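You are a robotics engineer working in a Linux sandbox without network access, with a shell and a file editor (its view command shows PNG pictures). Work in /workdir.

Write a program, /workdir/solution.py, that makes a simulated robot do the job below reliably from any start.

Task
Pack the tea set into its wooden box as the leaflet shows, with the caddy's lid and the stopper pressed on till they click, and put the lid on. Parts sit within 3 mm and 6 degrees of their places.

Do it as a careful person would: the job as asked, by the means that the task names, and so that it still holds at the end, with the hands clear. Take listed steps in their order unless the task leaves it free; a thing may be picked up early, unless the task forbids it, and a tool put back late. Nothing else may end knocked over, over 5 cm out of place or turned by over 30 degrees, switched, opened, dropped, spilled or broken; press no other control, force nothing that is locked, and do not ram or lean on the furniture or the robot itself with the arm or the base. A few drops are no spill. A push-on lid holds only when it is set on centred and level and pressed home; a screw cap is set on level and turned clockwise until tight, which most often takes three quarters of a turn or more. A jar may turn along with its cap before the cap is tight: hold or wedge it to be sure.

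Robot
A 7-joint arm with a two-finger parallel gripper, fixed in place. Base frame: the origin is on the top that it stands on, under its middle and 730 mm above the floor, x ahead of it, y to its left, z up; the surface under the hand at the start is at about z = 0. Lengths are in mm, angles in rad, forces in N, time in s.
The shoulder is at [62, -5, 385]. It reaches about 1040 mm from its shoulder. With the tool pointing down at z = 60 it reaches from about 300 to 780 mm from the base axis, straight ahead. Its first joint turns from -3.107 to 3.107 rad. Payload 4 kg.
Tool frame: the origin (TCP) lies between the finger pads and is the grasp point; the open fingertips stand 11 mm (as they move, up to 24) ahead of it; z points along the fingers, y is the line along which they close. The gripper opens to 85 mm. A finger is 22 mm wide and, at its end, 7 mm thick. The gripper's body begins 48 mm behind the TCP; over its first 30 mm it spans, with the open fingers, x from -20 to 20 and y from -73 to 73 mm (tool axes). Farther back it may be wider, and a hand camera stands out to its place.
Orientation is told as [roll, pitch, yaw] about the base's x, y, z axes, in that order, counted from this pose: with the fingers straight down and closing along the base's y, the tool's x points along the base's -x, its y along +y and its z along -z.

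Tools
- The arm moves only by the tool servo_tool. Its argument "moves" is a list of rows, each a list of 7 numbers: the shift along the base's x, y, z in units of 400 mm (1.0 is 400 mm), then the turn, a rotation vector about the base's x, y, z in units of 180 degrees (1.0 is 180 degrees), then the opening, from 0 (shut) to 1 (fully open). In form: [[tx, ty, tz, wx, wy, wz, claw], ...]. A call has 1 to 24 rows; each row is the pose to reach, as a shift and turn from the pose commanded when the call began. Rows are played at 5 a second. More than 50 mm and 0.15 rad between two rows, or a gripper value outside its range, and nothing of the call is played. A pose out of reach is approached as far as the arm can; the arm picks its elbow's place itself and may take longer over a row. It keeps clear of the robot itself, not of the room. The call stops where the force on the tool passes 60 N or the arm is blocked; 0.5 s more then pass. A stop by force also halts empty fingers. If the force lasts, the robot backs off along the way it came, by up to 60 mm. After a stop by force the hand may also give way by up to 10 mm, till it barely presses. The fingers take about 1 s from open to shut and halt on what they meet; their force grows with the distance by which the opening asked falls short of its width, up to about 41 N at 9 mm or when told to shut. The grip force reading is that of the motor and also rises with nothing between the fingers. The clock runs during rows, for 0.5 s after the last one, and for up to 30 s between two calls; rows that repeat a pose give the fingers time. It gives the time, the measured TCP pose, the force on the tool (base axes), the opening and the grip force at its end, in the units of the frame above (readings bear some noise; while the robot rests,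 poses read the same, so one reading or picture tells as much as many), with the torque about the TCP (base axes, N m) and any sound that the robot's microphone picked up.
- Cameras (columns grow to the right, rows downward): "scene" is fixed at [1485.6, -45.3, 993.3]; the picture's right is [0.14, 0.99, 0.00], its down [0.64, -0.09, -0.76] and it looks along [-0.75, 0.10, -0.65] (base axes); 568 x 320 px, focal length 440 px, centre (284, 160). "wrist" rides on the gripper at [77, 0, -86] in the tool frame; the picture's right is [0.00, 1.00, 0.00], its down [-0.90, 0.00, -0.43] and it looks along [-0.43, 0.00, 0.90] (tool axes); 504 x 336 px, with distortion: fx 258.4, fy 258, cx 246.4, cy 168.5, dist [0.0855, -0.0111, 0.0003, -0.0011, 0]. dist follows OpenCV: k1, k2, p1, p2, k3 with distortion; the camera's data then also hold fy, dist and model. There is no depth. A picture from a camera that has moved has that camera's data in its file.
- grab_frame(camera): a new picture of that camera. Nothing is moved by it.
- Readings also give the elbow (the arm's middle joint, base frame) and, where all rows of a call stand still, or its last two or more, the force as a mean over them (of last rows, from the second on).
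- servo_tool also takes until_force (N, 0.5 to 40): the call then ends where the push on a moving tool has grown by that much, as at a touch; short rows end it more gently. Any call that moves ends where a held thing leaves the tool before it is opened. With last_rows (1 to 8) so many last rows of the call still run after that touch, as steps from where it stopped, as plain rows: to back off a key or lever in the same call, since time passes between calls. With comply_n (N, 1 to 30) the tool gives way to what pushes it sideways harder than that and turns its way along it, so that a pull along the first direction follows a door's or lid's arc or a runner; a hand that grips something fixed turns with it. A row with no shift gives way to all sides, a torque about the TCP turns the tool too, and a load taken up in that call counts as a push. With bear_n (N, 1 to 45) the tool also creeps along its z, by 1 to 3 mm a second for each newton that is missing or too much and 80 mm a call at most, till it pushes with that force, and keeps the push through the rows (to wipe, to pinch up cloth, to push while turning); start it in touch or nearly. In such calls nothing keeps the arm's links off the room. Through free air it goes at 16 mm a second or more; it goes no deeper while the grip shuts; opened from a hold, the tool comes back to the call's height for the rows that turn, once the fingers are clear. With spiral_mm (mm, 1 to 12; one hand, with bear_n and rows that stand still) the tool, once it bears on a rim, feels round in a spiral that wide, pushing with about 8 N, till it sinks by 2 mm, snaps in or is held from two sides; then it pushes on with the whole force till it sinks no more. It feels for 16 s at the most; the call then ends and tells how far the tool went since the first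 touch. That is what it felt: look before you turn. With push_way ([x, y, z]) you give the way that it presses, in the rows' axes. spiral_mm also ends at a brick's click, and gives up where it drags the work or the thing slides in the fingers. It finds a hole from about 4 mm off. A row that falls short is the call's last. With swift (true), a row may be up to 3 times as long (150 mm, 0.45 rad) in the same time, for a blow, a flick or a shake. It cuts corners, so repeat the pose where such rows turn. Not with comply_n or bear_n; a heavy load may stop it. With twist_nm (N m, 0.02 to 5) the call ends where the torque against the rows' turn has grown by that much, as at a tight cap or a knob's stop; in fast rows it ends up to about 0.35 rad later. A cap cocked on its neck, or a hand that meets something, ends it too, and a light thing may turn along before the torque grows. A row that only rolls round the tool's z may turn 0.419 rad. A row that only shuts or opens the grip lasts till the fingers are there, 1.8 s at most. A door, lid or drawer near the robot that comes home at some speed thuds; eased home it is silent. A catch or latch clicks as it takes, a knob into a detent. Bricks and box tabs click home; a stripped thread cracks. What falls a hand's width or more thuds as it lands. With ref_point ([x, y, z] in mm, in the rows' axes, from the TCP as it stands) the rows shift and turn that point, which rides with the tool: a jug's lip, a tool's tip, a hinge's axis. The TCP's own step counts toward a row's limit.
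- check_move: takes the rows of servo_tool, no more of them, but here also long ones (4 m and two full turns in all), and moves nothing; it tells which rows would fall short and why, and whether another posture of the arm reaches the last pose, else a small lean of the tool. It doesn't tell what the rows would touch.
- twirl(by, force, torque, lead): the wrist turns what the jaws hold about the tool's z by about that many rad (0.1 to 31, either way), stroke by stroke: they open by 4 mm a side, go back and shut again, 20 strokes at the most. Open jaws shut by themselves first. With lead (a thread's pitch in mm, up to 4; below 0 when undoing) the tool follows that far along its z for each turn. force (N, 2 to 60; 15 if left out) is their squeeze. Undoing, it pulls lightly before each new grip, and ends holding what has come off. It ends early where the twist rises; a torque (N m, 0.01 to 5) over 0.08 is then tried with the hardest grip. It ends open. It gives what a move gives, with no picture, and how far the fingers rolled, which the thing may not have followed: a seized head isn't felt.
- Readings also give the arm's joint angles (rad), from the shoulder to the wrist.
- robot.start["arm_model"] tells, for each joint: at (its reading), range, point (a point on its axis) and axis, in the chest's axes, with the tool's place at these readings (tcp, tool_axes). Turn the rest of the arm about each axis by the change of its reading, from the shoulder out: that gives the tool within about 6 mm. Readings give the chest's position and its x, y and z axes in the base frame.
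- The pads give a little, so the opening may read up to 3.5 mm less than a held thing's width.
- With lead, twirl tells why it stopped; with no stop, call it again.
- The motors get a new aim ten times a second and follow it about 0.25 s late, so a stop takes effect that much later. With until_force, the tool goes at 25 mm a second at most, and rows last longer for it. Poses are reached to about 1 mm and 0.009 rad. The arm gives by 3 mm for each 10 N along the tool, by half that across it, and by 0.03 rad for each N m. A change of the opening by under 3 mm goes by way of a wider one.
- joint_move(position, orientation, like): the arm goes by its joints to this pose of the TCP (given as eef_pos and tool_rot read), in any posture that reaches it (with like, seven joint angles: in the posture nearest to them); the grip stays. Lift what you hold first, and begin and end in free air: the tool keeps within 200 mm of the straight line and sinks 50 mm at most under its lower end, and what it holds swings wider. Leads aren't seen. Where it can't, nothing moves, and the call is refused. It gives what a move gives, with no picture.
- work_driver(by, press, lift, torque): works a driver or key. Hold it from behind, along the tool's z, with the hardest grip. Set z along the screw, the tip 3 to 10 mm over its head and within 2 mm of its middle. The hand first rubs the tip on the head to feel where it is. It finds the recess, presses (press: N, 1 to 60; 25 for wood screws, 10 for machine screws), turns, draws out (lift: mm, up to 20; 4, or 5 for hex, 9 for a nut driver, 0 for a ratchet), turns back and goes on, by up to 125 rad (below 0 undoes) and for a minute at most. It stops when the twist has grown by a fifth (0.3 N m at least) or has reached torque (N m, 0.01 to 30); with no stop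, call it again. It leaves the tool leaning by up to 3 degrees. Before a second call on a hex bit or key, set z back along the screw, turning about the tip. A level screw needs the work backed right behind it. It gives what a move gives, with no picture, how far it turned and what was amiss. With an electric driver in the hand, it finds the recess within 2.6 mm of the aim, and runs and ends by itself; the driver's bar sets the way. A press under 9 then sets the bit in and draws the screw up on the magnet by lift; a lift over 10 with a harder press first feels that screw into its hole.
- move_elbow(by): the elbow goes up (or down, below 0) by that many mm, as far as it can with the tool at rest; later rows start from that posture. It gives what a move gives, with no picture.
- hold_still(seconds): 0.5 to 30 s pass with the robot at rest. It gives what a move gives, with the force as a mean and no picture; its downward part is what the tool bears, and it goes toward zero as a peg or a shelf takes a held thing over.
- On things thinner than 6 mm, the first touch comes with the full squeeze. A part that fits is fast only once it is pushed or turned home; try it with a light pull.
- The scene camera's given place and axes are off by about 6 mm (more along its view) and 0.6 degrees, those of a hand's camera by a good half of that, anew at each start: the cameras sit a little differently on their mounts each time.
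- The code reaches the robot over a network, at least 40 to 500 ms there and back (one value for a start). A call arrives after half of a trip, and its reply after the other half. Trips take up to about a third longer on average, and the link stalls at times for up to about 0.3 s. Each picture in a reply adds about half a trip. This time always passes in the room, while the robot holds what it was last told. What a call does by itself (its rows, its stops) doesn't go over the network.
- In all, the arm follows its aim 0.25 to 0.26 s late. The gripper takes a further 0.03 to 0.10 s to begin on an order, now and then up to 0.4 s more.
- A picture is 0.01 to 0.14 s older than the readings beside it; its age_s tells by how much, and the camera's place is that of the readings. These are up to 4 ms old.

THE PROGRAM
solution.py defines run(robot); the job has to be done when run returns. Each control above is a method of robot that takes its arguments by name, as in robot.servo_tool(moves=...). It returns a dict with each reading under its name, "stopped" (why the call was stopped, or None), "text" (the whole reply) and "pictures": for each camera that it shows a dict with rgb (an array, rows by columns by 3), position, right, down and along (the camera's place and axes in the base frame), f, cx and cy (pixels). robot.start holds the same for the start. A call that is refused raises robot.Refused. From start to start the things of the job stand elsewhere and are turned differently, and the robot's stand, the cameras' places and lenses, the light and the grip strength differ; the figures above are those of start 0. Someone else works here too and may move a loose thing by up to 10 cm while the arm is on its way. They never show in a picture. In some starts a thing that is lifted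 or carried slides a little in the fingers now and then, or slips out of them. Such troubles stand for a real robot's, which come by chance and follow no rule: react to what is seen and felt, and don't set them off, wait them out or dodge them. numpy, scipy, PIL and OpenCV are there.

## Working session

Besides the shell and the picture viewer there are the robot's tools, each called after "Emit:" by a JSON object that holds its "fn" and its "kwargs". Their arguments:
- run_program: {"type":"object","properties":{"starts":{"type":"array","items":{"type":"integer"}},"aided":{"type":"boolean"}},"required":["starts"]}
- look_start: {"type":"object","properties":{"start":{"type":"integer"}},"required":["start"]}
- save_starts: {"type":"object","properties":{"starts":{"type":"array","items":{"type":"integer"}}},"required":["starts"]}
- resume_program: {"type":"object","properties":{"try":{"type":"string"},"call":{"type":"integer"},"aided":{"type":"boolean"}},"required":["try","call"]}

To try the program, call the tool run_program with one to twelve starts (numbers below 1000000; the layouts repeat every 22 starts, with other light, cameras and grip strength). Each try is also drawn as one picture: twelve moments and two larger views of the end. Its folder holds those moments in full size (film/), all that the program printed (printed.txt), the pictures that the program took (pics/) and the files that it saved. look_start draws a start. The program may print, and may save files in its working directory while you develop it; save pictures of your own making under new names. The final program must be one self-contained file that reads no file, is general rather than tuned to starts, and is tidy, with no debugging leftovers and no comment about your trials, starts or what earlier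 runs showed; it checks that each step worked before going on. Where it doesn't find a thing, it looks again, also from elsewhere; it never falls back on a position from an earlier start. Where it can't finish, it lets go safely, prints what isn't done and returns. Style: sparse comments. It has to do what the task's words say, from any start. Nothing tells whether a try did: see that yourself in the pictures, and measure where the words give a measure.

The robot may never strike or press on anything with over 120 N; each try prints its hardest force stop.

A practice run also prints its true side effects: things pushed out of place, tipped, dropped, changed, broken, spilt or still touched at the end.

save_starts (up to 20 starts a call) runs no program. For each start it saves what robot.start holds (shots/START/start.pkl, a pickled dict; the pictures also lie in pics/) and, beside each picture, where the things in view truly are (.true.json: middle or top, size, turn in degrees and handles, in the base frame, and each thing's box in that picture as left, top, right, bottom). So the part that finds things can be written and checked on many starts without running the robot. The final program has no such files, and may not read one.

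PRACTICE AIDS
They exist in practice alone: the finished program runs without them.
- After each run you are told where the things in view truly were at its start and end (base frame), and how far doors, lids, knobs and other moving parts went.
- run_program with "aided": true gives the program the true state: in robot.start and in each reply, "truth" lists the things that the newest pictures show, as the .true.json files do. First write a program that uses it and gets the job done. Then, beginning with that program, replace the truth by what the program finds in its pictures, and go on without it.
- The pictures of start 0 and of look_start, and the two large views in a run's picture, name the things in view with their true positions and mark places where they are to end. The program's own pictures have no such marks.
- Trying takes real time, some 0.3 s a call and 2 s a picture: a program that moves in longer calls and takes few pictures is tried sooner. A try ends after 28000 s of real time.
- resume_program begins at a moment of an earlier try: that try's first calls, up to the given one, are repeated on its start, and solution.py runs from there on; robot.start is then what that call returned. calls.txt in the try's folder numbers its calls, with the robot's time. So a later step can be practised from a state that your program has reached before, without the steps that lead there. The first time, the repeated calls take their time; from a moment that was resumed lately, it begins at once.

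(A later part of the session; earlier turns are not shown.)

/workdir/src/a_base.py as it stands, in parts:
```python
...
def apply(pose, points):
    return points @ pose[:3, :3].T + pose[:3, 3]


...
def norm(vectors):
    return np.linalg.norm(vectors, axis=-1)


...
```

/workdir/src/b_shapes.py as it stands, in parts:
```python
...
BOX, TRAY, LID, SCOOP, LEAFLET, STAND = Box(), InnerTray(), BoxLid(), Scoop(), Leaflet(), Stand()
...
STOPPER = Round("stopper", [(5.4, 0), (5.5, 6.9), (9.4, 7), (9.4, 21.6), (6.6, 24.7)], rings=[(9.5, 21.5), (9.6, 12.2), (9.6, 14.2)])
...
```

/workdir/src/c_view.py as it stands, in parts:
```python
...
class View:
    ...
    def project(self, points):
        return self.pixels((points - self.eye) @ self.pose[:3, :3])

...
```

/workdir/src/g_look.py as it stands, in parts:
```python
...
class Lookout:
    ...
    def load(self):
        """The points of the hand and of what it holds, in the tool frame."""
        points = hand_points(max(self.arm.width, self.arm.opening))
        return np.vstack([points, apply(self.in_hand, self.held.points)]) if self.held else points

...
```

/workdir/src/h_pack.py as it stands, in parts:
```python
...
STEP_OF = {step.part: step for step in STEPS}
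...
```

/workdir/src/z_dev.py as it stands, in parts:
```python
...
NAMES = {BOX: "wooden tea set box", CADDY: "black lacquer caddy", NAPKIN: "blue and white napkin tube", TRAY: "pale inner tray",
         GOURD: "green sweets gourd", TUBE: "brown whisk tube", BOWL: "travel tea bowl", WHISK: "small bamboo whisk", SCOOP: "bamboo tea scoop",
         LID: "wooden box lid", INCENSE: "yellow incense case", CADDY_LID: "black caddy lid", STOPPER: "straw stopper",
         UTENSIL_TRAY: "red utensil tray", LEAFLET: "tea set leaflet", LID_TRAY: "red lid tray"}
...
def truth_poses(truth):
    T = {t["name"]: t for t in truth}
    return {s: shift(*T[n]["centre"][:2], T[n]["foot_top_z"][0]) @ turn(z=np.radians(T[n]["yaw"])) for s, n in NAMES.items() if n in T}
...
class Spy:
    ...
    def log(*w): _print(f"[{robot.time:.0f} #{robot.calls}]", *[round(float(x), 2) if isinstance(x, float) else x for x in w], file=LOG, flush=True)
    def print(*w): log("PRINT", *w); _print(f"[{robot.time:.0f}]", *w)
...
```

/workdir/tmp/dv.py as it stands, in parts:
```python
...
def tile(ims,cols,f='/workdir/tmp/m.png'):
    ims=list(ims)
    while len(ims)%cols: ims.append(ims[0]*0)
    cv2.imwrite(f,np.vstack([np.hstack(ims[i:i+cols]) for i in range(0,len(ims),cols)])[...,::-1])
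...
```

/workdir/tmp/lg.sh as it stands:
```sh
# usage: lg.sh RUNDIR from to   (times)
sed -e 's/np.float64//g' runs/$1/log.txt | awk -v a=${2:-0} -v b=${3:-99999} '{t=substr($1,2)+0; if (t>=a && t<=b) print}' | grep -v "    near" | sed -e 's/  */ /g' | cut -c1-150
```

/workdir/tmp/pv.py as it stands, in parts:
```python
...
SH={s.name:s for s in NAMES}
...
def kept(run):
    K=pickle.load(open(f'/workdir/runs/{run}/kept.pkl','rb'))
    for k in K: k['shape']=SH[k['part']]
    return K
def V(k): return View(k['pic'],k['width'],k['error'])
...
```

```bash
cd /workdir && cat tmp/pv.py; cat tmp/st.py; cat tmp/dv.py; cat tmp/of.py
```

```text
exec(open('/workdir/tmp/dv.py').read())
_src=open('/workdir/src/z_dev.py').read(); exec(_src[:_src.index('def keep')])
SH={s.name:s for s in NAMES}
def pic(run,call):
    f=f'/workdir/runs/{run}/pics/{call:03d}_wrist'
    d=json.load(open(f+'.json')); d['rgb']=cv2.imread(f+'.png')[...,::-1].copy(); return d
def kept(run):
    K=pickle.load(open(f'/workdir/runs/{run}/kept.pkl','rb'))
    for k in K: k['shape']=SH[k['part']]
    return K
def V(k): return View(k['pic'],k['width'],k['error'])
def grabs(run):
    """(time, picture number) of every grab"""
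    ts=[float(l.split()[1]) for l in open(f'/workdir/runs/{run}/calls.txt') if 'grab' in l]
    ns=sorted(int(os.path.basename(f).split('_')[0]) for f in glob.glob(f'/workdir/runs/{run}/pics/*_wrist.png'))[1:]
    return list(zip(ts,ns))
def after(run,t,n): return [pic(run,k) for tt,k in grabs(run) if tt>=t][:n] if False else [pic(run,k) for tt,k in [g for g in grabs(run) if g[0]>=t][:n]]
exec(open('/workdir/tmp/pv.py').read())
import sys,itertools
run=sys.argv[1]; name=sys.argv[2]
K=kept(run); ims=[]
for key,g in itertools.groupby(K,lambda k:(k['part'],k['tag'],k['time'])):
    g=list(g); k=g[0]
    if key[0]==name and key[1] in('stance','gripped','hand'):
        t=k['truth'][NAMES[k['shape']]]
        print(round(key[2]),key[1],'true',t['centre'],t['yaw'],t['tilt'],t['foot_top_z'],'est',apply(k['pose'],k['shape'].height/2*UP).round(1),k['pose'][:3,2].round(2))
        if key[1]=='stance':
            for k in g:
                v=V(k); c=v.project(np.array(t['centre']))
                im=cv2.resize(k['pic']['rgb'],None,fx=3,fy=3,interpolation=cv2.INTER_CUBIC)
                pts,pix,n=v.outline(k['shape'],k['pose'])
                for q in pix: cv2.circle(im,tuple(((q+.5)*3).astype(int).tolist()),1,(0,0,255),-1)
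                c=((c+.5)*3).astype(int); im=np.pad(im,((110,110),(110,110),(0,0)))[c[1]:c[1]+220,c[0]:c[0]+220].copy()
                cv2.putText(im,str(round(key[2])),(5,15),0,0.5,(255,255,0),1); ims.append(im)
while len(ims)%9: ims.append(ims[0]*0)
cv2.imwrite('/workdir/tmp/m.png',np.vstack([np.hstack(ims[i:i+9]) for i in range(0,len(ims),9)])[...,::-1])
import sys,glob,pickle,json,os
exec(''.join(open(f).read() for f in sorted(glob.glob('/workdir/src/[a-y]_*.py'))))
np.set_printoptions(precision=2,suppress=True,linewidth=160)
def P(x,y,z=0,yaw=0): return shift(x,y,z)@turn(z=np.radians(yaw))
def crop(v,shape,pose,size=300,label='',pad=12,box=None):
    pts,px,n=v.outline(shape,pose); allp=v.project(apply(pose,shape.points))
    c=(allp.min(0)+allp.max(0))/2; h=min((allp.max(0)-allp.min(0)).max()/2+pad,260); k=size/(2*h)
    M=np.array([[k,0,size/2-k*c[0]],[0,k,size/2-k*c[1]]])
    im=cv2.warpAffine(v.image*(.6+.4*v.clear[...,None]).astype(np.float32),M,(size,size),flags=cv2.INTER_CUBIC).clip(0,255).astype(np.uint8)
    for p in px: cv2.circle(im,tuple(np.round((k*p+M[:,2])*8).astype(int)),8,(255,0,255),-1,cv2.LINE_AA,3)
    cv2.putText(im,label,(3,14),0,.45,(255,255,0),1,cv2.LINE_AA); return im
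def tile(ims,cols,f='/workdir/tmp/m.png'):
    ims=list(ims)
    while len(ims)%cols: ims.append(ims[0]*0)
    cv2.imwrite(f,np.vstack([np.hstack(ims[i:i+cols]) for i in range(0,len(ims),cols)])[...,::-1])
def desc(p): return f"{p[:3,3]} yaw {np.degrees(yaw_of(p)):.2f} axis {np.degrees(p[:2,2])}"
exec(open('/workdir/tmp/pv.py').read())
import sys,re
def nominal(part):
    st=next(s for s in STEPS if s.part is part)
    return np.array(st.place,float)+(nominal(st.base) if st.base is not BOX else 0)
for run in sorted(os.path.basename(d) for d in glob.glob(f'/workdir/runs/{sys.argv[1]}_start*') if os.path.exists(d+'/kept.pkl')):
    K=kept(run); out=[]
    for l in open(f'/workdir/runs/{run}/log.txt'):
        m=re.match(r'\[(\d+) #\d+\] placed (.*?) \[(.*)\] (.*)',l)
        if m:
            t=int(m[1]); part=SH[m[2]]; est=np.array(m[3].split(),float)
            k=[k for k in K if k['shape'] is part and abs(k['time']-t)<1.5][-1]
            T=truth_poses(list(k['truth'].values()))
            if part in T:
                o=T[part][:3,3]-apply(T[BOX],nominal(part))
                out.append(f"{m[2][:7]}:{norm(o[:2]):.1f}/{norm(est[:2]):.1f}/{norm(o[:2]-est[:2]):.1f}z{o[2]:+.0f}t{k['truth'][NAMES[part]]['tilt']}")
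    print(run[4:],' '.join(out))
```

View /workdir/runs/024_start29/film.png

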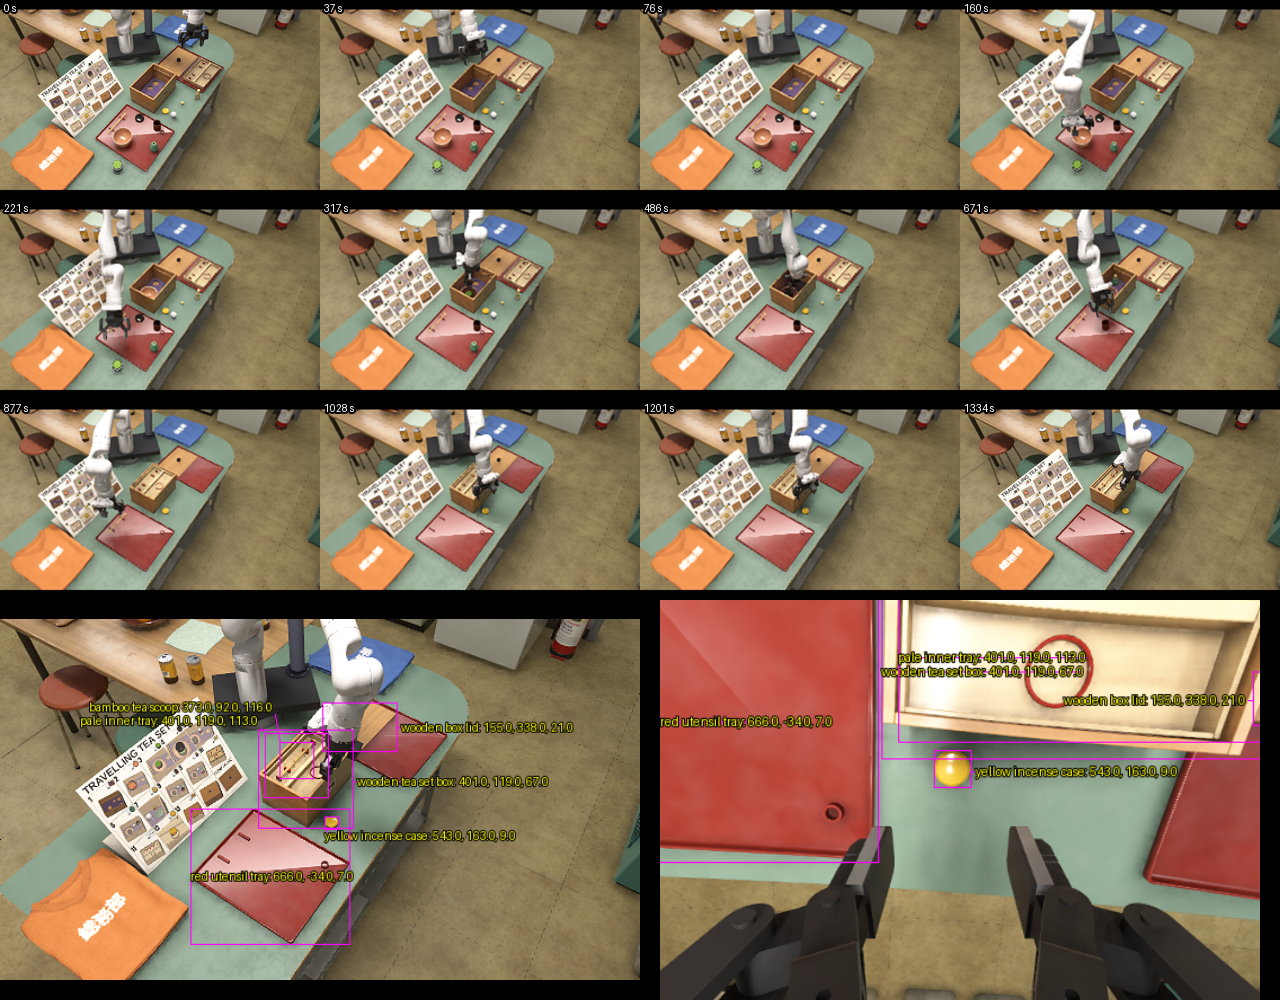

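```bash
cd /workdir && python3 tmp/of.py 024; grep -h "grip " runs/024_start*/log.txt | awk '{ $1="";$2=""; print}' | sed -e 's/np.float64//g' | awk '{for(i=1;i<=NF;i++) if ($i ~ /^-?[0-9.]+$/) {if ($i<1.0) print; break}}'; grep -c "by joints" runs/024_start*/log.txt; grep -h "REFUSED\|ELBOW\|STOP" runs/024_start*/log.txt | cut -c1-220 | head -30; tail -qn1 runs/024_start*/log.txt; python3 tmp/st.py 024_start36 stopper | head -12
```

```text
start22 bowl:0.5/1.2/0.8z+0t0 caddy:0.5/1.1/0.6z+0t0 caddy l:0.5/0.6/0.8z+0t0 napkin :0.9/0.5/0.4z+0t0 gourd:1.3/0.9/0.9z+0t0 stopper:2.1/0.9/1.6z+0t0 whisk t:0.1/0.7/0.7z+0t0 whisk:1.1/1.0/0.1z+0t0 inner t:0.0/0.3/0.3z+0t0 scoop:1.5/1.9/1.9z+0t0 incense:1.5/1.0/1.2z+0t0 box lid:1.0/0.9/0.2z+0t0
start23 bowl:1.1/0.9/0.6z+0t0 caddy:1.1/0.8/0.5z+0t0 caddy l:0.2/0.7/0.5z+0t0 napkin :1.2/1.0/0.2z+0t0 gourd:0.4/0.5/0.3z+0t0 stopper:0.8/0.8/0.8z+0t0 whisk t:1.0/0.6/0.5z+0t0 whisk:1.0/0.8/0.3z+0t0 inner t:0.0/0.5/0.5z+0t0 scoop:0.8/0.3/1.0z+0t0 incense:1.1/0.9/0.9z+0t0 box lid:1.0/1.0/0.2z+0t0
start25 bowl:0.7/0.6/0.2z+0t0 caddy:0.7/0.9/0.7z+0t0 caddy l:0.7/1.1/0.5z+0t0 napkin :0.6/1.0/0.9z+0t0 gourd:1.5/0.9/0.8z+0t0 stopper:277.8/265.0/12.7z-61t90 stopper:1.9/1.0/1.1z+0t0 whisk t:1.3/1.4/0.5z+0t0 whisk:1.1/1.1/0.8z+0t0 inner t:0.0/0.1/0.1z+0t0 scoop:0.4/0.5/0.8z+0t0 incense:0.6/0.5/0.2z+0t0 box lid:1.0/1.3/0.6z+0t0
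start29 bowl:0.5/1.1/0.8z+0t0 caddy:0.5/1.1/0.7z+0t0 caddy l:0.8/0.9/0.2z+0t0 napkin :0.9/0.6/0.5z+0t0 gourd:0.3/0.8/0.9z+0t0 stopper:0.9/0.7/0.3z+0t0 whisk t:304.9/305.8/0.8z-4t0 whisk t:1.0/0.7/1.2z+0t0 whisk:0.4/1.1/1.0z+0t0 inner t:0.0/0.4/0.4z+0t0 scoop:1.0/1.8/1.0z+0t0 incense:115.2/115.8/0.6z-104t0 incense:115.2/115.6/0.6z-104t0 incense:115.2/115.6/0.6z-104t0 incense:115.2/115.7/0.7z-104t0 incense:115.2/115.6/0.5z-104t0 incense:115.2/115.8/0.8z-104t0 incense:115.2/115.7/0.6z-104t0
start30 bowl:0.8/1.2/0.6z+0t0 caddy:0.8/0.9/0.4z+0t0 caddy l:1.9/1.8/0.4z+0t0 napkin :0.6/1.3/0.7z+0t0 gourd:0.8/0.3/0.6z+0t0 stopper:0.8/0.4/0.8z+0t0 whisk t:2.5/0.9/1.6z+0t0 whisk:1.6/0.5/1.2z+0t0 inner t:1.0/0.7/0.4z+0t0 scoop:1.4/0.5/1.3z+0t0 incense:1.5/1.8/0.8z+0t0 box lid:0.0/0.2/0.2z+0t0
start32 bowl:1.4/1.0/0.4z+0t0 caddy:0.8/0.7/1.1z+0t0 caddy l:0.4/0.8/0.5z+0t0 napkin :1.6/1.6/0.5z+0t0 gourd:1.0/0.6/0.5z+0t0 stopper:1.4/1.1/0.4z+0t0 whisk t:0.6/0.3/0.4z+0t0 whisk:2.9/2.3/0.7z+0t0 inner t:1.4/1.3/0.1z+0t0 scoop:1.0/2.3/1.4z+0t0 incense:0.9/1.7/0.9z+0t0 box lid:1.0/0.4/0.8z+0t0
start33 bowl:1.0/0.6/0.4z+0t0 caddy:0.7/1.3/1.3z+0t0 caddy l:251.6/251.6/0.6z-51t0 caddy l:1.0/0.6/1.0z+0t0 napkin :1.9/1.9/1.6z+0t0 gourd:0.8/0.3/0.6z+0t0 stopper:1.8/1.1/1.1z+0t0 whisk t:0.9/0.5/1.1z+0t0 whisk:0.5/0.5/0.9z+0t0 inner t:1.4/0.6/1.1z+0t0 scoop:0.9/0.9/1.3z+0t0 incense:1.1/0.5/0.9z+0t0 box lid:1.0/0.8/0.6z+0t0
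start36 bowl:351.3/351.5/0.2z-4t0 bowl:1.6/1.1/0.5z+0t0 caddy:0.7/0.4/0.9z+0t0 caddy l:0.8/1.4/0.7z+0t0 napkin :0.6/0.8/0.3z+0t0 gourd:1.4/1.2/0.5z+0t0 stopper:0.8/0.9/1.6z+6t174 stopper:1.1/0.5/0.9z+7t178 stopper:0.8/0.4/0.6z+7t177 stopper:1.9/0.9/1.8z+7t177 stopper:1.1/1.1/1.2z+7t178 stopper:1.1/1.1/1.1z+6t176 stopper:2.0/2.1/1.7z+6t174
start38 bowl:2.0/1.2/0.9z+0t0 caddy:2.9/2.4/0.7z+0t0 caddy l:0.7/0.5/1.2z+0t0 napkin :0.3/1.0/0.7z+0t0 gourd:0.6/0.2/0.6z+0t0 stopper:1.7/1.1/1.1z+0t0 whisk t:0.3/0.6/0.6z+0t0 whisk:0.3/0.3/0.2z+0t0 inner t:0.0/0.2/0.2z+0t0 scoop:0.7/1.1/1.3z+0t0 incense:1.0/1.5/0.6z+0t0 box lid:0.0/0.9/0.9z+0t0
start40 bowl:0.7/0.1/0.8z+0t0 caddy:0.7/0.5/0.9z+0t0 caddy l:0.4/1.0/0.7z+0t0 napkin :0.4/0.9/1.2z+0t0 gourd:0.3/1.3/1.0z+0t0 stopper:0.3/0.8/0.5z+0t0 whisk t:1.1/1.0/0.9z+0t0 whisk:1.8/1.2/0.7z+0t0 inner t:1.0/0.8/0.4z+0t0 scoop:1.0/2.0/1.2z+0t0 incense:0.7/0.6/0.1z+0t0 box lid:329.5/330.4/0.9z-124t0 box lid:1.0/0.9/0.4z+0t0
start42 bowl:1.4/1.4/1.3z+0t0 caddy:0.7/1.0/0.4z+0t0 caddy l:0.7/1.2/0.8z+0t0 napkin :0.7/0.3/0.5z+0t0 gourd:0.6/0.4/0.9z+0t0 stopper:0.4/0.3/0.4z+0t0 whisk t:0.3/0.4/0.1z+0t0 whisk:1.2/0.6/0.6z+0t0 inner t:1.4/0.8/0.7z+0t0 scoop:3.1/2.3/1.8z+0t0 incense:1.4/1.4/0.1z+0t0 box lid:0.0/0.8/0.8z+0t0
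start43 bowl:1.2/1.0/0.4z+0t0 caddy:0.8/0.9/0.4z+0t0 caddy l:1.3/0.6/0.7z+0t0 napkin :1.2/1.2/1.3z+0t0 gourd:0.4/0.3/0.7z+0t0 stopper:1.5/0.2/1.3z+0t0 whisk t:2.0/1.2/1.0z+0t0 whisk:1.0/1.3/0.3z+0t0 inner t:1.0/0.7/0.6z+0t0 scoop:0.8/0.6/0.3z+0t0 incense:1.5/1.6/0.2z+0t0 box lid:1.4/1.0/0.5z+0t0
  grip napkin tube 0.58 7 [ 10. -100.26 30.01]
  grip stopper 0.44 7 [ 0. 169.78 24.99]
  grip napkin tube 0.23 7 [ 10. -90.38 30. ]
  grip stopper -1.73 4 [-44.36 -10. 35.11]
  grip stopper -3.87 3 [129.64 100. 25.54]
  grip stopper 0.29 7 [-10. 179.59 24.99]
  grip whisk tube 0.87 7 [ -0. 109.61 45.01]
  grip napkin tube 0.74 7 [ 0. -95.72 30. ]
  grip stopper 0.35 7 [ 0.02 174.24 25. ]
  grip incense case -2.6 7 [40. 24.55 5. ]
  grip incense case -3.05 7 [-130. 24.53 10. ]
  grip incense case -2.77 7 [-130. 24.54 10. ]
  grip incense case -2.75 7 [-130. 24.53 10. ]
  grip incense case -2.85 7 [-130. 24.54 10. ]
  grip incense case -6.13 7 [70. 24.55 5. ]
  grip incense case -5.85 7 [-90. 24.53 15. ]
  grip incense case -6.42 4 [-130. 24.49 10. ]
  grip napkin tube -0.32 7 [ 10. -96.56 25.01]
  grip stopper 0.66 7 [ 49.98 173.45 25. ]
  grip napkin tube 0.82 7 [ -30. -146.12 30. ]
  grip stopper 0.03 4 [-120. 133.96 24.99]
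  grip whisk tube -0.45 7 [-50. 54.01 45.01]
  grip scoop 0.28 7 [89.84 83.81 20. ]
  grip napkin tube 0.23 7 [ 0. -85.66 30. ]
  grip stopper 0.31 7 [ 10. -175.59 24.99]
  grip stopper 0.21 7 [-90.07 -86.26 30.37]
  grip stopper 0.2 7 [-90.03 -86.26 26.18]
  grip stopper 0.15 7 [-90. -86.28 25.07]
  grip stopper 0.23 7 [-90. -86.27 28.07]
  grip stopper 0.23 7 [-90.02 -86.26 27.26]
  grip stopper 0.19 7 [-90.01 -86.28 24.96]
  grip stopper 0.28 7 [-90. -86.28 30.54]
  grip napkin tube 0.93 7 [ 30. -93.83 30. ]
  grip stopper 0.18 7 [-20. 176.2 24.99]
  grip napkin tube 0.15 7 [ 10. -172.77 25. ]
  grip stopper 0.22 7 [ 40. 167.2 24.98]
  grip napkin tube 0.83 7 [ 20. -93.59 30. ]
  grip stopper 0.35 7 [ 20.01 176.42 24.99]
  grip napkin tube 0.75 7 [ -0. -99.61 30. ]
  grip stopper 0.36 7 [-29.99 170.33 25.21]
runs/024_start22/log.txt:1
runs/024_start23/log.txt:1
runs/024_start25/log.txt:1
runs/024_start29/log.txt:1
runs/024_start30/log.txt:1
runs/024_start32/log.txt:1
runs/024_start33/log.txt:1
runs/024_start36/log.txt:1
runs/024_start38/log.txt:1
runs/024_start40/log.txt:1
runs/024_start42/log.txt:1
runs/024_start43/log.txt:1
[498 #285]       ELBOW [474.7, 33.6, 447.6] [0.096, 1.419, 0.428, 0.431, -0.641, 1.372, -1.34]
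[499 #286]       ELBOW [473.6, 34.3, 447.2] [0.096, 1.417, 0.428, 0.433, -0.641, 1.37, -1.34]
[510 #291]       ELBOW [468.3, 100.5, 444.4] [0.248, 1.421, 0.339, 0.417, -0.133, 1.337, 1.517]
[511 #292]       ELBOW [468.3, 100.5, 444.4] [0.248, 1.419, 0.339, 0.419, -0.133, 1.335, 1.517]
[520 #297]       ELBOW [466.5, 83.0, 466.1] [0.215, 1.361, 0.445, 0.569, -0.463, 1.272, -0.386]
[521 #298]       ELBOW [462.9, 70.4, 470.0] [0.183, 1.354, 0.311, 0.56, -0.325, 1.258, -0.428]
[146 #88]       ELBOW [466.1, -65.1, 477.6] [-0.14, 1.351, -0.052, 0.56, -0.063, 1.087, 0.679]
[148 #89]       ELBOW [465.0, -64.7, 474.9] [-0.14, 1.353, -0.052, 0.557, -0.065, 1.091, 0.681]
[441 #294]       ELBOW [462.6, 105.4, 461.4] [0.272, 1.377, 0.353, 0.513, -0.346, 1.489, 0.108]
[442 #295]       ELBOW [458.2, 106.3, 462.6] [0.272, 1.375, 0.353, 0.517, -0.346, 1.487, 0.108]
[494 #319]       ELBOW [467.0, -24.3, 474.5] [-0.045, 1.36, -0.284, 0.761, 0.41, 1.569, 0.157]
[497 #320]       ELBOW [474.2, -26.9, 461.0] [-0.052, 1.393, -0.307, 0.757, 0.435, 1.543, 0.134]
[498 #321]       ELBOW [473.8, -27.0, 463.6] [-0.052, 1.393, -0.307, 0.756, 0.433, 1.543, 0.136]
[500 #322]       ELBOW [475.5, -27.7, 463.5] [-0.049, 1.393, -0.304, 0.757, 0.436, 1.543, 0.136]
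[542 #344]       ELBOW [473.3, 13.3, 469.3] [0.049, 1.365, -0.017, 0.555, 0.188, 1.819, 0.281]
[545 #346]       ELBOW [480.7, 16.0, 434.8] [0.049, 1.452, -0.016, 0.518, 0.185, 1.766, 0.274]
[546 #347]       ELBOW [477.3, 16.6, 434.0] [0.051, 1.457, -0.016, 0.506, 0.185, 1.773, 0.274]
[546 #348]       ELBOW [479.5, 14.8, 432.1] [0.047, 1.457, -0.016, 0.51, 0.182, 1.772, 0.267]
[549 #350]       ELBOW [480.5, 17.8, 412.4] [0.049, 1.503, -0.014, 0.492, 0.182, 1.737, 0.265]
[550 #351]       ELBOW [477.9, 16.5, 416.4] [0.051, 1.497, -0.012, 0.497, 0.183, 1.733, 0.269]
[552 #353]       ELBOW [479.2, 16.2, 428.5] [0.051, 1.464, -0.014, 0.527, 0.183, 1.738, 0.269]
[560 #356]       ELBOW [342.5, -299.2, 469.7] [-0.796, 1.374, -0.579, 2.197, 0.375, -0.897, 0.855]
[561 #357]       ELBOW [342.9, -298.4, 467.7] [-0.796, 1.379, -0.576, 2.194, 0.377, -0.899, 0.855]
[228 #125]       ELBOW [465.3, -66.3, 472.3] [-0.152, 1.356, 0.169, 0.55, -0.206, 0.986, 0.089]
[230 #127]       ELBOW [470.8, -65.7, 451.7] [-0.147, 1.401, 0.176, 0.539, -0.202, 0.949, 0.073]
[231 #128]       ELBOW [466.2, -67.5, 456.9] [-0.15, 1.395, 0.169, 0.552, -0.208, 0.942, 0.079]
[233 #129]       ELBOW [472.0, -64.5, 456.8] [-0.15, 1.395, 0.169, 0.55, -0.208, 0.944, 0.079]
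[235 #131]       ELBOW [467.3, -67.7, 468.3] [-0.15, 1.37, 0.169, 0.557, -0.204, 0.962, 0.079]
[650 #333]       ELBOW [458.5, 102.5, 470.0] [0.265, 1.368, 0.284, 0.538, -0.45, 1.384, -0.846]
[1204 #628]       STOP stopped in row 10: the held thing left the tool; the commanded pose is now the measured on [0.3, -0.6, 0.7] [217.2, 336.7, 194.2] [1.421, 0.483, 0.394, 2.07, -0.309, 0.642, -0.005] [95.3, 193.0, 75
[1028 #611] cpu 112.4 lowest elbow 444.4
[1014 #687] cpu 129.77 lowest elbow 412.4
[1467 #750] cpu 165.34 lowest elbow 491.4
[1334 #738] cpu 163.01 lowest elbow 451.7
[899 #641] cpu 117.72 lowest elbow 487.4
[1080 #661] cpu 123.97 lowest elbow 512.2
[1282 #676] cpu 121.93 lowest elbow 511.1
[1460 #1098] cpu 152.03 lowest elbow 523.8
[995 #629] cpu 115.54 lowest elbow 517.2
[1317 #692] cpu 119.59 lowest elbow 470.0
[914 #621] cpu 110.16 lowest elbow 506.4
[850 #616] cpu 106.07 lowest elbow 343.5
512 stance true [609.0, 229.0, 13.0] -121.0 180 [0.0, 25.0] est [608.5 228.6   8.9] [0.06 0.04 1.  ]
537 gripped true [609.0, 229.0, 13.0] -123.0 177 [0.0, 26.0] est [608.6 228.6   8.9] [0.06 0.04 1.  ]
538 hand true [609.0, 228.0, 29.0] -123.0 177 [16.0, 43.0] est [608.4 228.   25.3] [0.06 0.04 1.  ]
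549 hand true [374.0, 137.0, 176.0] 61.0 178 [163.0, 189.0] est [374.1 136.7 171.7] [-0.01 -0.    1.  ]
554 hand true [375.0, 139.0, 100.0] 61.0 178 [87.0, 113.0] est [374.6 138.4  95.8] [-0.01 -0.    1.  ]
633 stance true [375.0, 139.0, 83.0] 59.0 174 [69.0, 96.0] est [374.9 138.4  79.1] [0.03 0.09 1.  ]
651 gripped true [375.0, 139.0, 83.0] 59.0 174 [69.0, 96.0] est [374.8 138.4  79.1] [0.03 0.09 1.  ]
652 hand true [375.0, 140.0, 98.0] 59.0 174 [85.0, 112.0] est [374.6 139.1  95. ] [0.03 0.09 1.  ]
654 hand true [374.0, 140.0, 175.0] 63.0 179 [162.0, 187.0] est [374.1 139.  171.5] [0. 0. 1.]
659 hand true [375.0, 139.0, 98.0] 63.0 179 [85.0, 110.0] est [375.1 138.2  94.4] [0. 0. 1.]
741 stance true [376.0, 139.0, 83.0] 60.0 178 [70.0, 96.0] est [375.6 138.2  78.9] [0.01 0.02 1.  ]
759 gripped true [376.0, 139.0, 83.0] 60.0 178 [70.0, 96.0] est [375.8 138.2  78.9] [0.01 0.02 1.  ]
```

View /workdir/tmp/m.png

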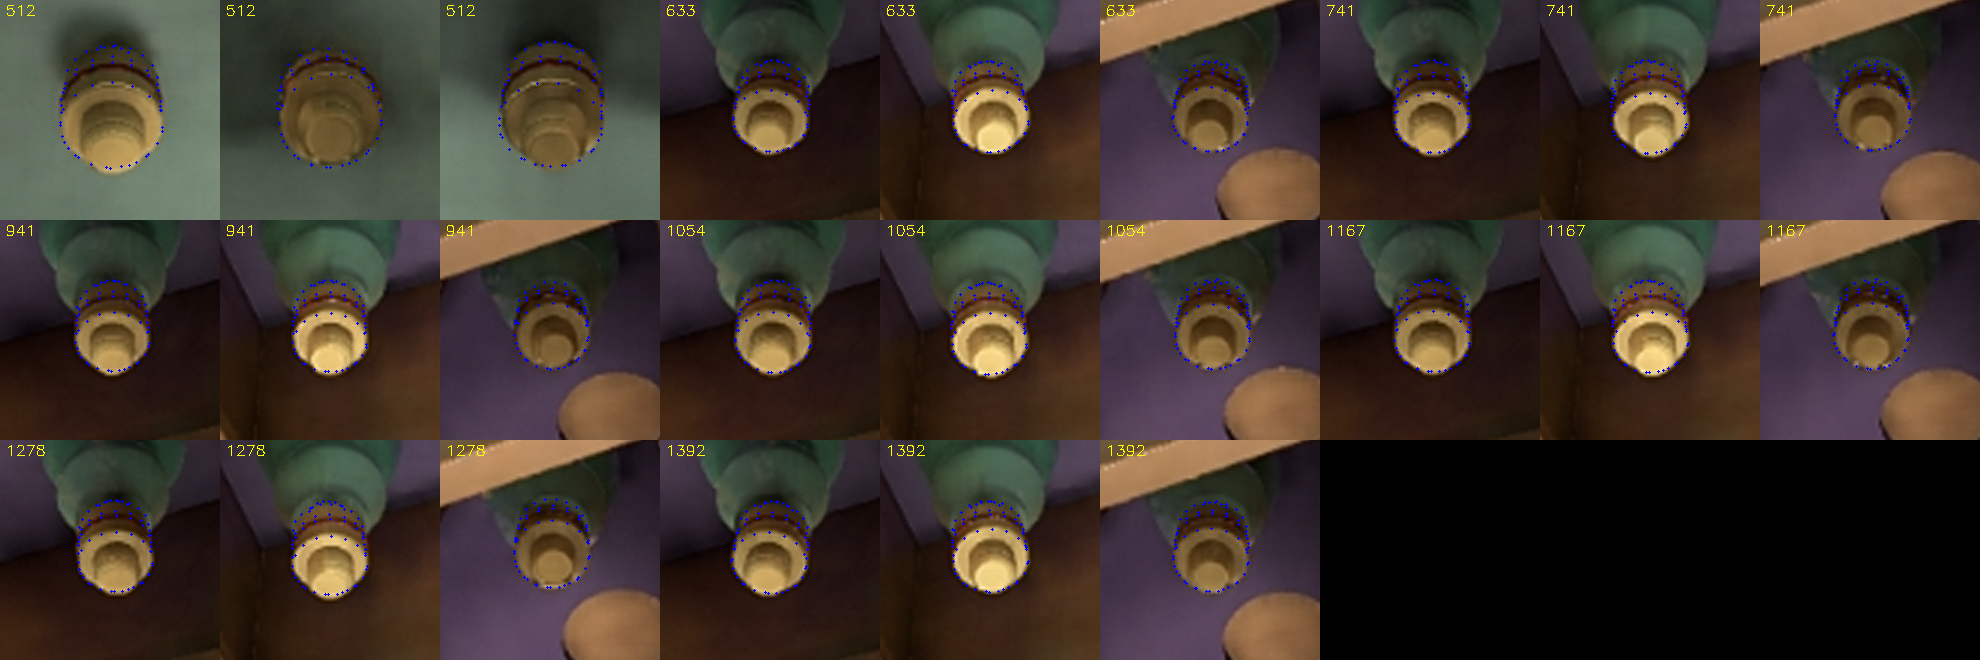

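```bash
cd /workdir && cat > tmp/sg.py <<'EOF'
exec(open('/workdir/tmp/pv.py').read())
import itertools
G=[]
for d in sorted(glob.glob('/workdir/runs/0[12]*_start*/kept.pkl')):
    run=d.split('/')[-2]
    if int(run[:3])<18: continue
    K=pickle.load(open(d,'rb'))
    for key,g in itertools.groupby(K,lambda k:(k['part'],k['tag'],k['time'])):
        g=list(g)
        if key[1]=='stance' and NAMES[SH[key[0]]] in g[0]['truth']:
            G.append((run,g))
pickle.dump(G,open('/workdir/tmp/stance.pkl','wb'))
from collections import Counter
print(Counter((g[0]['part'],round(g[0]['truth'][NAMES[SH[g[0]['part']]]]['tilt']/90)) for r,g in G))
EOF
python3 tmp/sg.py; sh tmp/lg.sh 024_start25 440 800 | grep -v route | cut -c1-160; sh tmp/lg.sh 024_start32 0 2000 | grep -B12 "placed whisk \[" | cut -c1-160
```

```text
[449 #237] watch [ 1.24 -0.26 -1.05] 0.41 0.78 0.76 29.7
[449 #237] truth-est [-0.87 -0.23 0.41] tilt 0 0.4
[449 #237] box [-0.22 -0.24 -0.03] 1.0
[457 #240] watch [ 1.62 -0.15 -1.42] 0.41 0.71 0.76 29.7
[457 #240] truth-est [-0.91 -0.51 0.19] tilt 0 0.1
[463 #243] touch [0. 0.] [-0.07 0.05 -0.08 0.02 -0.07 -0.29] False
[493 #256] track box [ 0.48 -0.02 0. 0.06] 0.89
[493 #256] track napkin tube [-1.04 -0.07 0. -0. ] 0.77
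[493 #256] truth-est [-0.51 0.27 0.1 ] tilt 0 0.0
[493 #256] loosened napkin tube [253.52 139.73 7.9 ] 0.77 [253.67 137.32 8.98] 3.3 0.82
[493 #256] placed napkin tube [-1.04 -0.07 0. -0. 0. -0. ] False
[503 #263] track gourd [ 0.15 0.41 -0. -0. ] 0.89
[503 #263] truth-est [-0.25 -0.19 0.4 ] tilt 0 0.0
[503 #263] loosened gourd [498.26 209.18 -0. ] 0.89 [498.29 209.18 -0.03] 0.05 0.89
[503 #263] grip gourd 6.36 7 [-40. 179.64 30. ]
[517 #268] seen [ 0.13 -0.06 0. ] 0.96
[522 #271] seen [ 0.09 -0.14 0. ] 0.85
[528 #275] gripped 32.0 21.7 [-0.28 -0.33 0. ]
[530 #277] watch [-0.05 -0.01 0.06] 0.01 0.89 0.93 32.0
[530 #277] truth-est [-0.62 0.12 -0.01] tilt 0 0.0
[550 #284] watch [ 0.17 -0.05 -0.19] 0.05 0.97 0.93 32.0
[550 #284] truth-est [-0.77 0.27 0.17] tilt 0 0.6
[550 #284] box [-0.16 0.01 -0.01] 1.0
[558 #287] watch [ 0.06 -0.05 0.01] 0.08 0.92 0.93 32.0
[558 #287] truth-est [-0.36 -0.48 0.21] tilt 1 0.3
[569 #294] touch [0. 0.] [-0.68 0.3 0.14 0.02 -0.05 -0.13] False
[584 #303] track box [ 0.02 0.14 0. -0.06] 0.9
[584 #303] track gourd [-0.85 -0.17 0. -0.01] 0.92
[584 #303] truth-est [-1.08 0.23 0.5 ] tilt 0 0.0
[584 #303] loosened gourd [217.09 178.78 7.9 ] 0.92 [217.16 178.41 8.33] 0.45 0.92
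[584 #303] placed gourd [-0.85 -0.17 0. -0.01 -0. -0.01] False
[597 #310] track stopper [-0.3 -0.77 -0. -0. ] 0.49
[597 #310] truth-est [-3.93 3.15 -3.35] tilt 90 0.0
[597 #310] find stopper [((1.0), 386.0, -46.0), ((0.8), 425.0, -59.0), ((0.76), 501.0, -131.0)]
[620 #320] stances [0.37, 0.61, 0.41]
[620 #320] loosened stopper [387.32 -47.05 4.03] 0.37 [385.86 -45.93 -4.23] 5.17 0.47
[620 #320] loosened stopper [374.77 -35.15 13.46] 0.61 [375.48 -34.71 13.99] 90.94 0.68
[620 #320] loosened stopper [388. -45.53 28.68] 0.41 [387.05 -46.78 24.87] 178.78 0.51
[620 #320] truth-est [-0.6 0.79 -0.44] tilt 90 90.1
[620 #320] grip stopper -1.73 4 [-44.36 -10. 35.11]
[650 #325] seen [-0.1 1.53 -0. ] 0.72
[654 #327] seen [-1.15 1.6 -0. ] 0.71
[658 #329] PRINT Trying again: the hand touched something beside the stopper.
[678 #338] track box [-0.03 -0.21 -0. 0.02] 1.0
[678 #338] track box [ 0. -0.01 -0. -0. ] 1.0
[690 #345] track stopper [ 1.01 0.45 -0. -1.97] 0.75
[690 #345] truth-est [-1.31 0.64 -0.44] tilt 90 90.1
[715 #356] stances [0.35, 0.66, 0.38]
[715 #356] loosened stopper [384.53 -43.94 3.96] 0.35 [386.55 -46.08 -4.06] 2.49 0.45
[715 #356] loosened stopper [375.91 -34.08 13.56] 0.66 [375.88 -34.02 14.09] 91.78 0.69
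[715 #356] loosened stopper [385.58 -44.19 28.64] 0.38 [388.63 -44.65 27.2 ] 164.4 0.45
[715 #356] truth-est [-0.79 0.59 -0.53] tilt 90 90.1
[715 #356] placed stopper [ 158.02 -212.78 -49.42 86.11 -87.35 121.92] False
[715 #356] grip stopper -3.87 3 [129.64 100. 25.54]
[741 #361] seen [ 0.67 -0.21 -0. ] 0.76
[746 #364] seen [ 0.57 -0.36 -0. ] 0.56
[751 #367] gripped 18.9 21.7 [0.06 0.05 0. ]
[753 #369] watch [ 0.42 -0.05 -0.34] 0.12 0.74 0.74 18.9
[753 #369] truth-est [-1.07 0.35 -0.01] tilt 90 90.1
[786 #385] track stopper [-1.43 -0.57 -0. 0.17] 0.82
[786 #385] truth-est [-0.33 0.34 -0.25] tilt 90 90.0
[689 #427] watch [ 0.26 -0.15 -0.24] 0.16 0.88 0.91 18.1
[689 #427] truth-est [-0.65 -0.51 -0.27] tilt 1 0.4
[689 #427] box [-0.28 0.45 -0.06] 1.0
[694 #430] watch [ 0.41 -0.26 -0.48] 0.26 0.75 0.91 18.1
[694 #430] truth-est [-0.21 0.13 0.12] tilt 1 0.4
[707 #438] touch [0. 0.] [-1.78 0.69 -0.02 -0.34 -0.08 -0. ] False
[710 #440] route 0.0 14 [-1.59 0.86 -0.62 2.46 -0.56 0.3 2.59] [-0.91 0.47 0. 2.34 -0.6 0.69 2.71]
[714 #444] route 0.0 37 [-1.26 0.53 -0.46 2.32 -0.28 0.59 2.35] [-0.38 0.32 0. 2.42 0. 0.4 -0.97]
[723 #449] track box [ 0.42 -0.24 -0. 0.02] 0.94
[723 #449] track whisk [-2.31 0.81 -0. 0. ] 0.81
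[723 #449] truth-est [-0.6 -0.6 0.49] tilt 0 0.0
[723 #449] loosened whisk [290.57 -71.41 11.91] 0.81 [292.36 -72.51 12. ] 1.44 0.85
[723 #449] placed whisk [-2.14 0.83 -0. -0. -0.01 0. ] FalseTraceback (most recent call last):
  File "/workdir/tmp/sg.py", line 8, in <module>
    for key,g in itertools.groupby(K,lambda k:(k['part'],k['tag'],k['time'])):
                 ~~~~~~~~~~~~~~~~~^^^^^^^^^^^^^^^^^^^^^^^^^^^^^^^^^^^^^^^^^^^
  File "/workdir/tmp/sg.py", line 8, in <lambda>
    for key,g in itertools.groupby(K,lambda k:(k['part'],k['tag'],k['time'])):
                                               ~^^^^^^^^
TypeError: tuple indices must be integers or slices, not str
```

```bash
cd /workdir && cat > tmp/of2.py <<'EOF'
exec(open('/workdir/tmp/pv.py').read())
import re
from collections import defaultdict
def nominal(part):
    st=STEP_OF[part]
    return np.array(st.place,float)+(nominal(st.base) if st.base is not BOX else 0)
D=defaultdict(list)
for run in sorted(os.path.basename(d) for d in glob.glob('/workdir/runs/02[24]_start*') if os.path.exists(d+'/kept.pkl')):
    K=kept(run); last={}
    for l in open(f'/workdir/runs/{run}/log.txt'):
        m=re.match(r'\[(\d+) #\d+\] placed (.*?) \[(.*)\] (.*)',l)
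        if m:
            t=int(m[1]); part=SH[m[2]]; est=np.array(m[3].split(),float)
            k=[k for k in K if k['shape'] is part and abs(k['time']-t)<1.5][-1]
            T=truth_poses(list(k['truth'].values()))
            if part in T and norm(est[:2])<10:
                R=T[BOX][:2,:2]
                last[part.name]=np.r_[R.T@(T[part][:3,3]-apply(T[BOX],nominal(part)))[:2],R.T@est[:2]]
    for n,v in last.items(): D[n].append(v)
for n,v in D.items():
    v=np.array(v); print(f'{n:14}',len(v),'true mean',v[:,:2].mean(0),'sd',v[:,:2].std(0),'est mean',v[:,2:].mean(0),'sd',v[:,2:].std(0))
print(np.array(D['scoop'])); print(np.array(D['whisk'])-np.array(D['whisk tube']) if len(D['whisk'])==len(D['whisk tube']) else '')
EOF
python3 tmp/of2.py
```

```text
bowl           24 true mean [-0.38 -0.07] sd [0.75 0.62] est mean [-0.27  0.08] sd [0.53 0.71]
caddy          24 true mean [-0.12 -0.07] sd [0.9  0.68] est mean [-0.26  0.16] sd [0.72 0.65]
caddy lid      24 true mean [ 0.11 -0.23] sd [0.93 0.91] est mean [0.23 0.03] sd [0.73 0.74]
napkin tube    24 true mean [-0.01  0.03] sd [0.86 0.66] est mean [0.33 0.72] sd [0.66 1.69]
gourd          23 true mean [-0.03  0.08] sd [0.59 0.88] est mean [ 0.01 -0.13] sd [0.5  0.65]
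stopper        23 true mean [0.25 0.34] sd [0.9  0.94] est mean [0.21 0.1 ] sd [0.56 0.72]
whisk tube     22 true mean [0.48 0.15] sd [0.84 0.67] est mean [ 0.   -0.19] sd [0.68 0.53]
whisk          22 true mean [0.46 0.25] sd [0.74 0.88] est mean [ 0.21 -0.02] sd [0.69 0.76]
inner tray     22 true mean [-0.01 -0.44] sd [0.59 0.53] est mean [-0.15 -0.3 ] sd [0.36 0.42]
scoop          22 true mean [ 0.29 -0.25] sd [0.98 0.72] est mean [-0.06  0.11] sd [0.87 1.16]
incense case   21 true mean [ 0.16 -0.41] sd [0.84 0.64] est mean [-0.15 -0.72] sd [0.73 0.62]
box lid        21 true mean [ 0.08 -0.07] sd [0.63 0.74] est mean [0.19 0.07] sd [0.66 0.53]
[[ 0.63  1.05 -0.01  0.79]
 [ 0.61 -0.78 -0.21 -0.05]
 [ 0.08  0.01  0.03  1.38]
 [ 0.15 -0.2  -0.35  0.5 ]
 [ 1.89  0.87  1.83  1.56]
 [-0.31 -0.47 -0.46 -0.84]
 [-1.69 -1.19 -1.42 -1.8 ]
 [ 1.52 -1.    0.76  0.78]
 [ 1.   -0.47  1.3  -1.84]
 [ 0.15 -0.2  -0.1   0.92]
 [ 0.58  0.21 -0.31 -0.07]
 [ 1.41 -0.42  0.21 -1.9 ]
 [ 0.76 -0.36 -0.19 -0.24]
 [ 0.34  0.29  0.14 -0.47]
 [ 0.53  0.9   0.    1.78]
 [ 1.31 -0.47  0.28  0.36]
 [-0.38 -0.89 -1.46 -1.8 ]
 [-0.73 -0.58 -0.48  0.71]
 [ 0.45 -0.52  0.69  0.8 ]
 [-0.26  0.94  0.15  2.03]
 [-2.41 -1.88 -2.3  -0.04]
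 [ 0.76 -0.36  0.56 -0.17]]
[[-0.77  0.64 -0.38  0.67]
 [ 1.78  2.2   1.28  1.64]
 [-0.81 -0.59 -0.63  0.43]
 [ 0.    0.   -0.05  0.11]
 [ 2.11 -0.74  2.97 -0.8 ]
 [ 0.    0.   -0.11 -0.25]
 [ 0.69 -0.72  1.14 -0.23]
 [-1.41 -0.12 -0.85  0.45]
 [ 0.66 -0.75  1.03  0.09]
 [-0.17 -1.4   0.14 -1.51]
 [ 0.73 -0.68  1.04 -0.11]
 [-0.5  -0.87 -0.31 -1.48]
 [ 0.    0.    0.22  0.25]
 [-0.66  0.75 -0.29  0.52]
 [-0.69 -0.72 -0.79 -0.42]
 [-0.68 -0.73 -0.33 -0.37]
 [ 0.68  3.09  0.53  2.5 ]
 [-0.59  0.81 -0.12  0.25]
 [ 0.    0.    0.02  0.37]
 [ 0.05  1.41  0.11  1.66]
 [ 0.72  0.69  0.21  0.34]
 [-1.41 -0.12 -0.26 -0.24]]
```

```bash
cd /workdir && sed -i 's/if int(run\[:3\])<18: continue/if int(run[:3]) not in (18,19,22,24): continue/' tmp/sg.py && python3 tmp/sg.py && cat > tmp/sg2.py <<'EOF'
exec(open('/workdir/tmp/pv.py').read())
G=pickle.load(open('/workdir/tmp/stance.pkl','rb'))
ims=[];seen=set()
for run,g in G:
    k=g[0]; part=SH[k['part']]; t=k['truth'][NAMES[part]]
    if part is not STOPPER: continue
    st=round(t['tilt']/90)
    if (run,st) in seen or (st==0 and len([s for s in seen if s[1]==0])>11): continue
    seen.add((run,st))
    for k in g:
        v=V(k); c=v.project(np.array(t['centre']))
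        im=cv2.resize(k['pic']['rgb'],None,fx=2.2,fy=2.2,interpolation=cv2.INTER_CUBIC)
        c=((c+.5)*2.2).astype(int); im=np.pad(im,((70,70),(70,70),(0,0)))[c[1]:c[1]+140,c[0]:c[0]+140].copy()
        cv2.putText(im,run[1:3]+'/'+run[9:],(3,12),0,0.4,(255,255,0),1); ims.append(im)
tile(ims,12)
EOF
python3 tmp/sg2.py
```

```text
Counter({('stopper', 0): 42, ('stopper', 1): 19, ('stopper', 2): 10, ('whisk tube', 0): 2})
```

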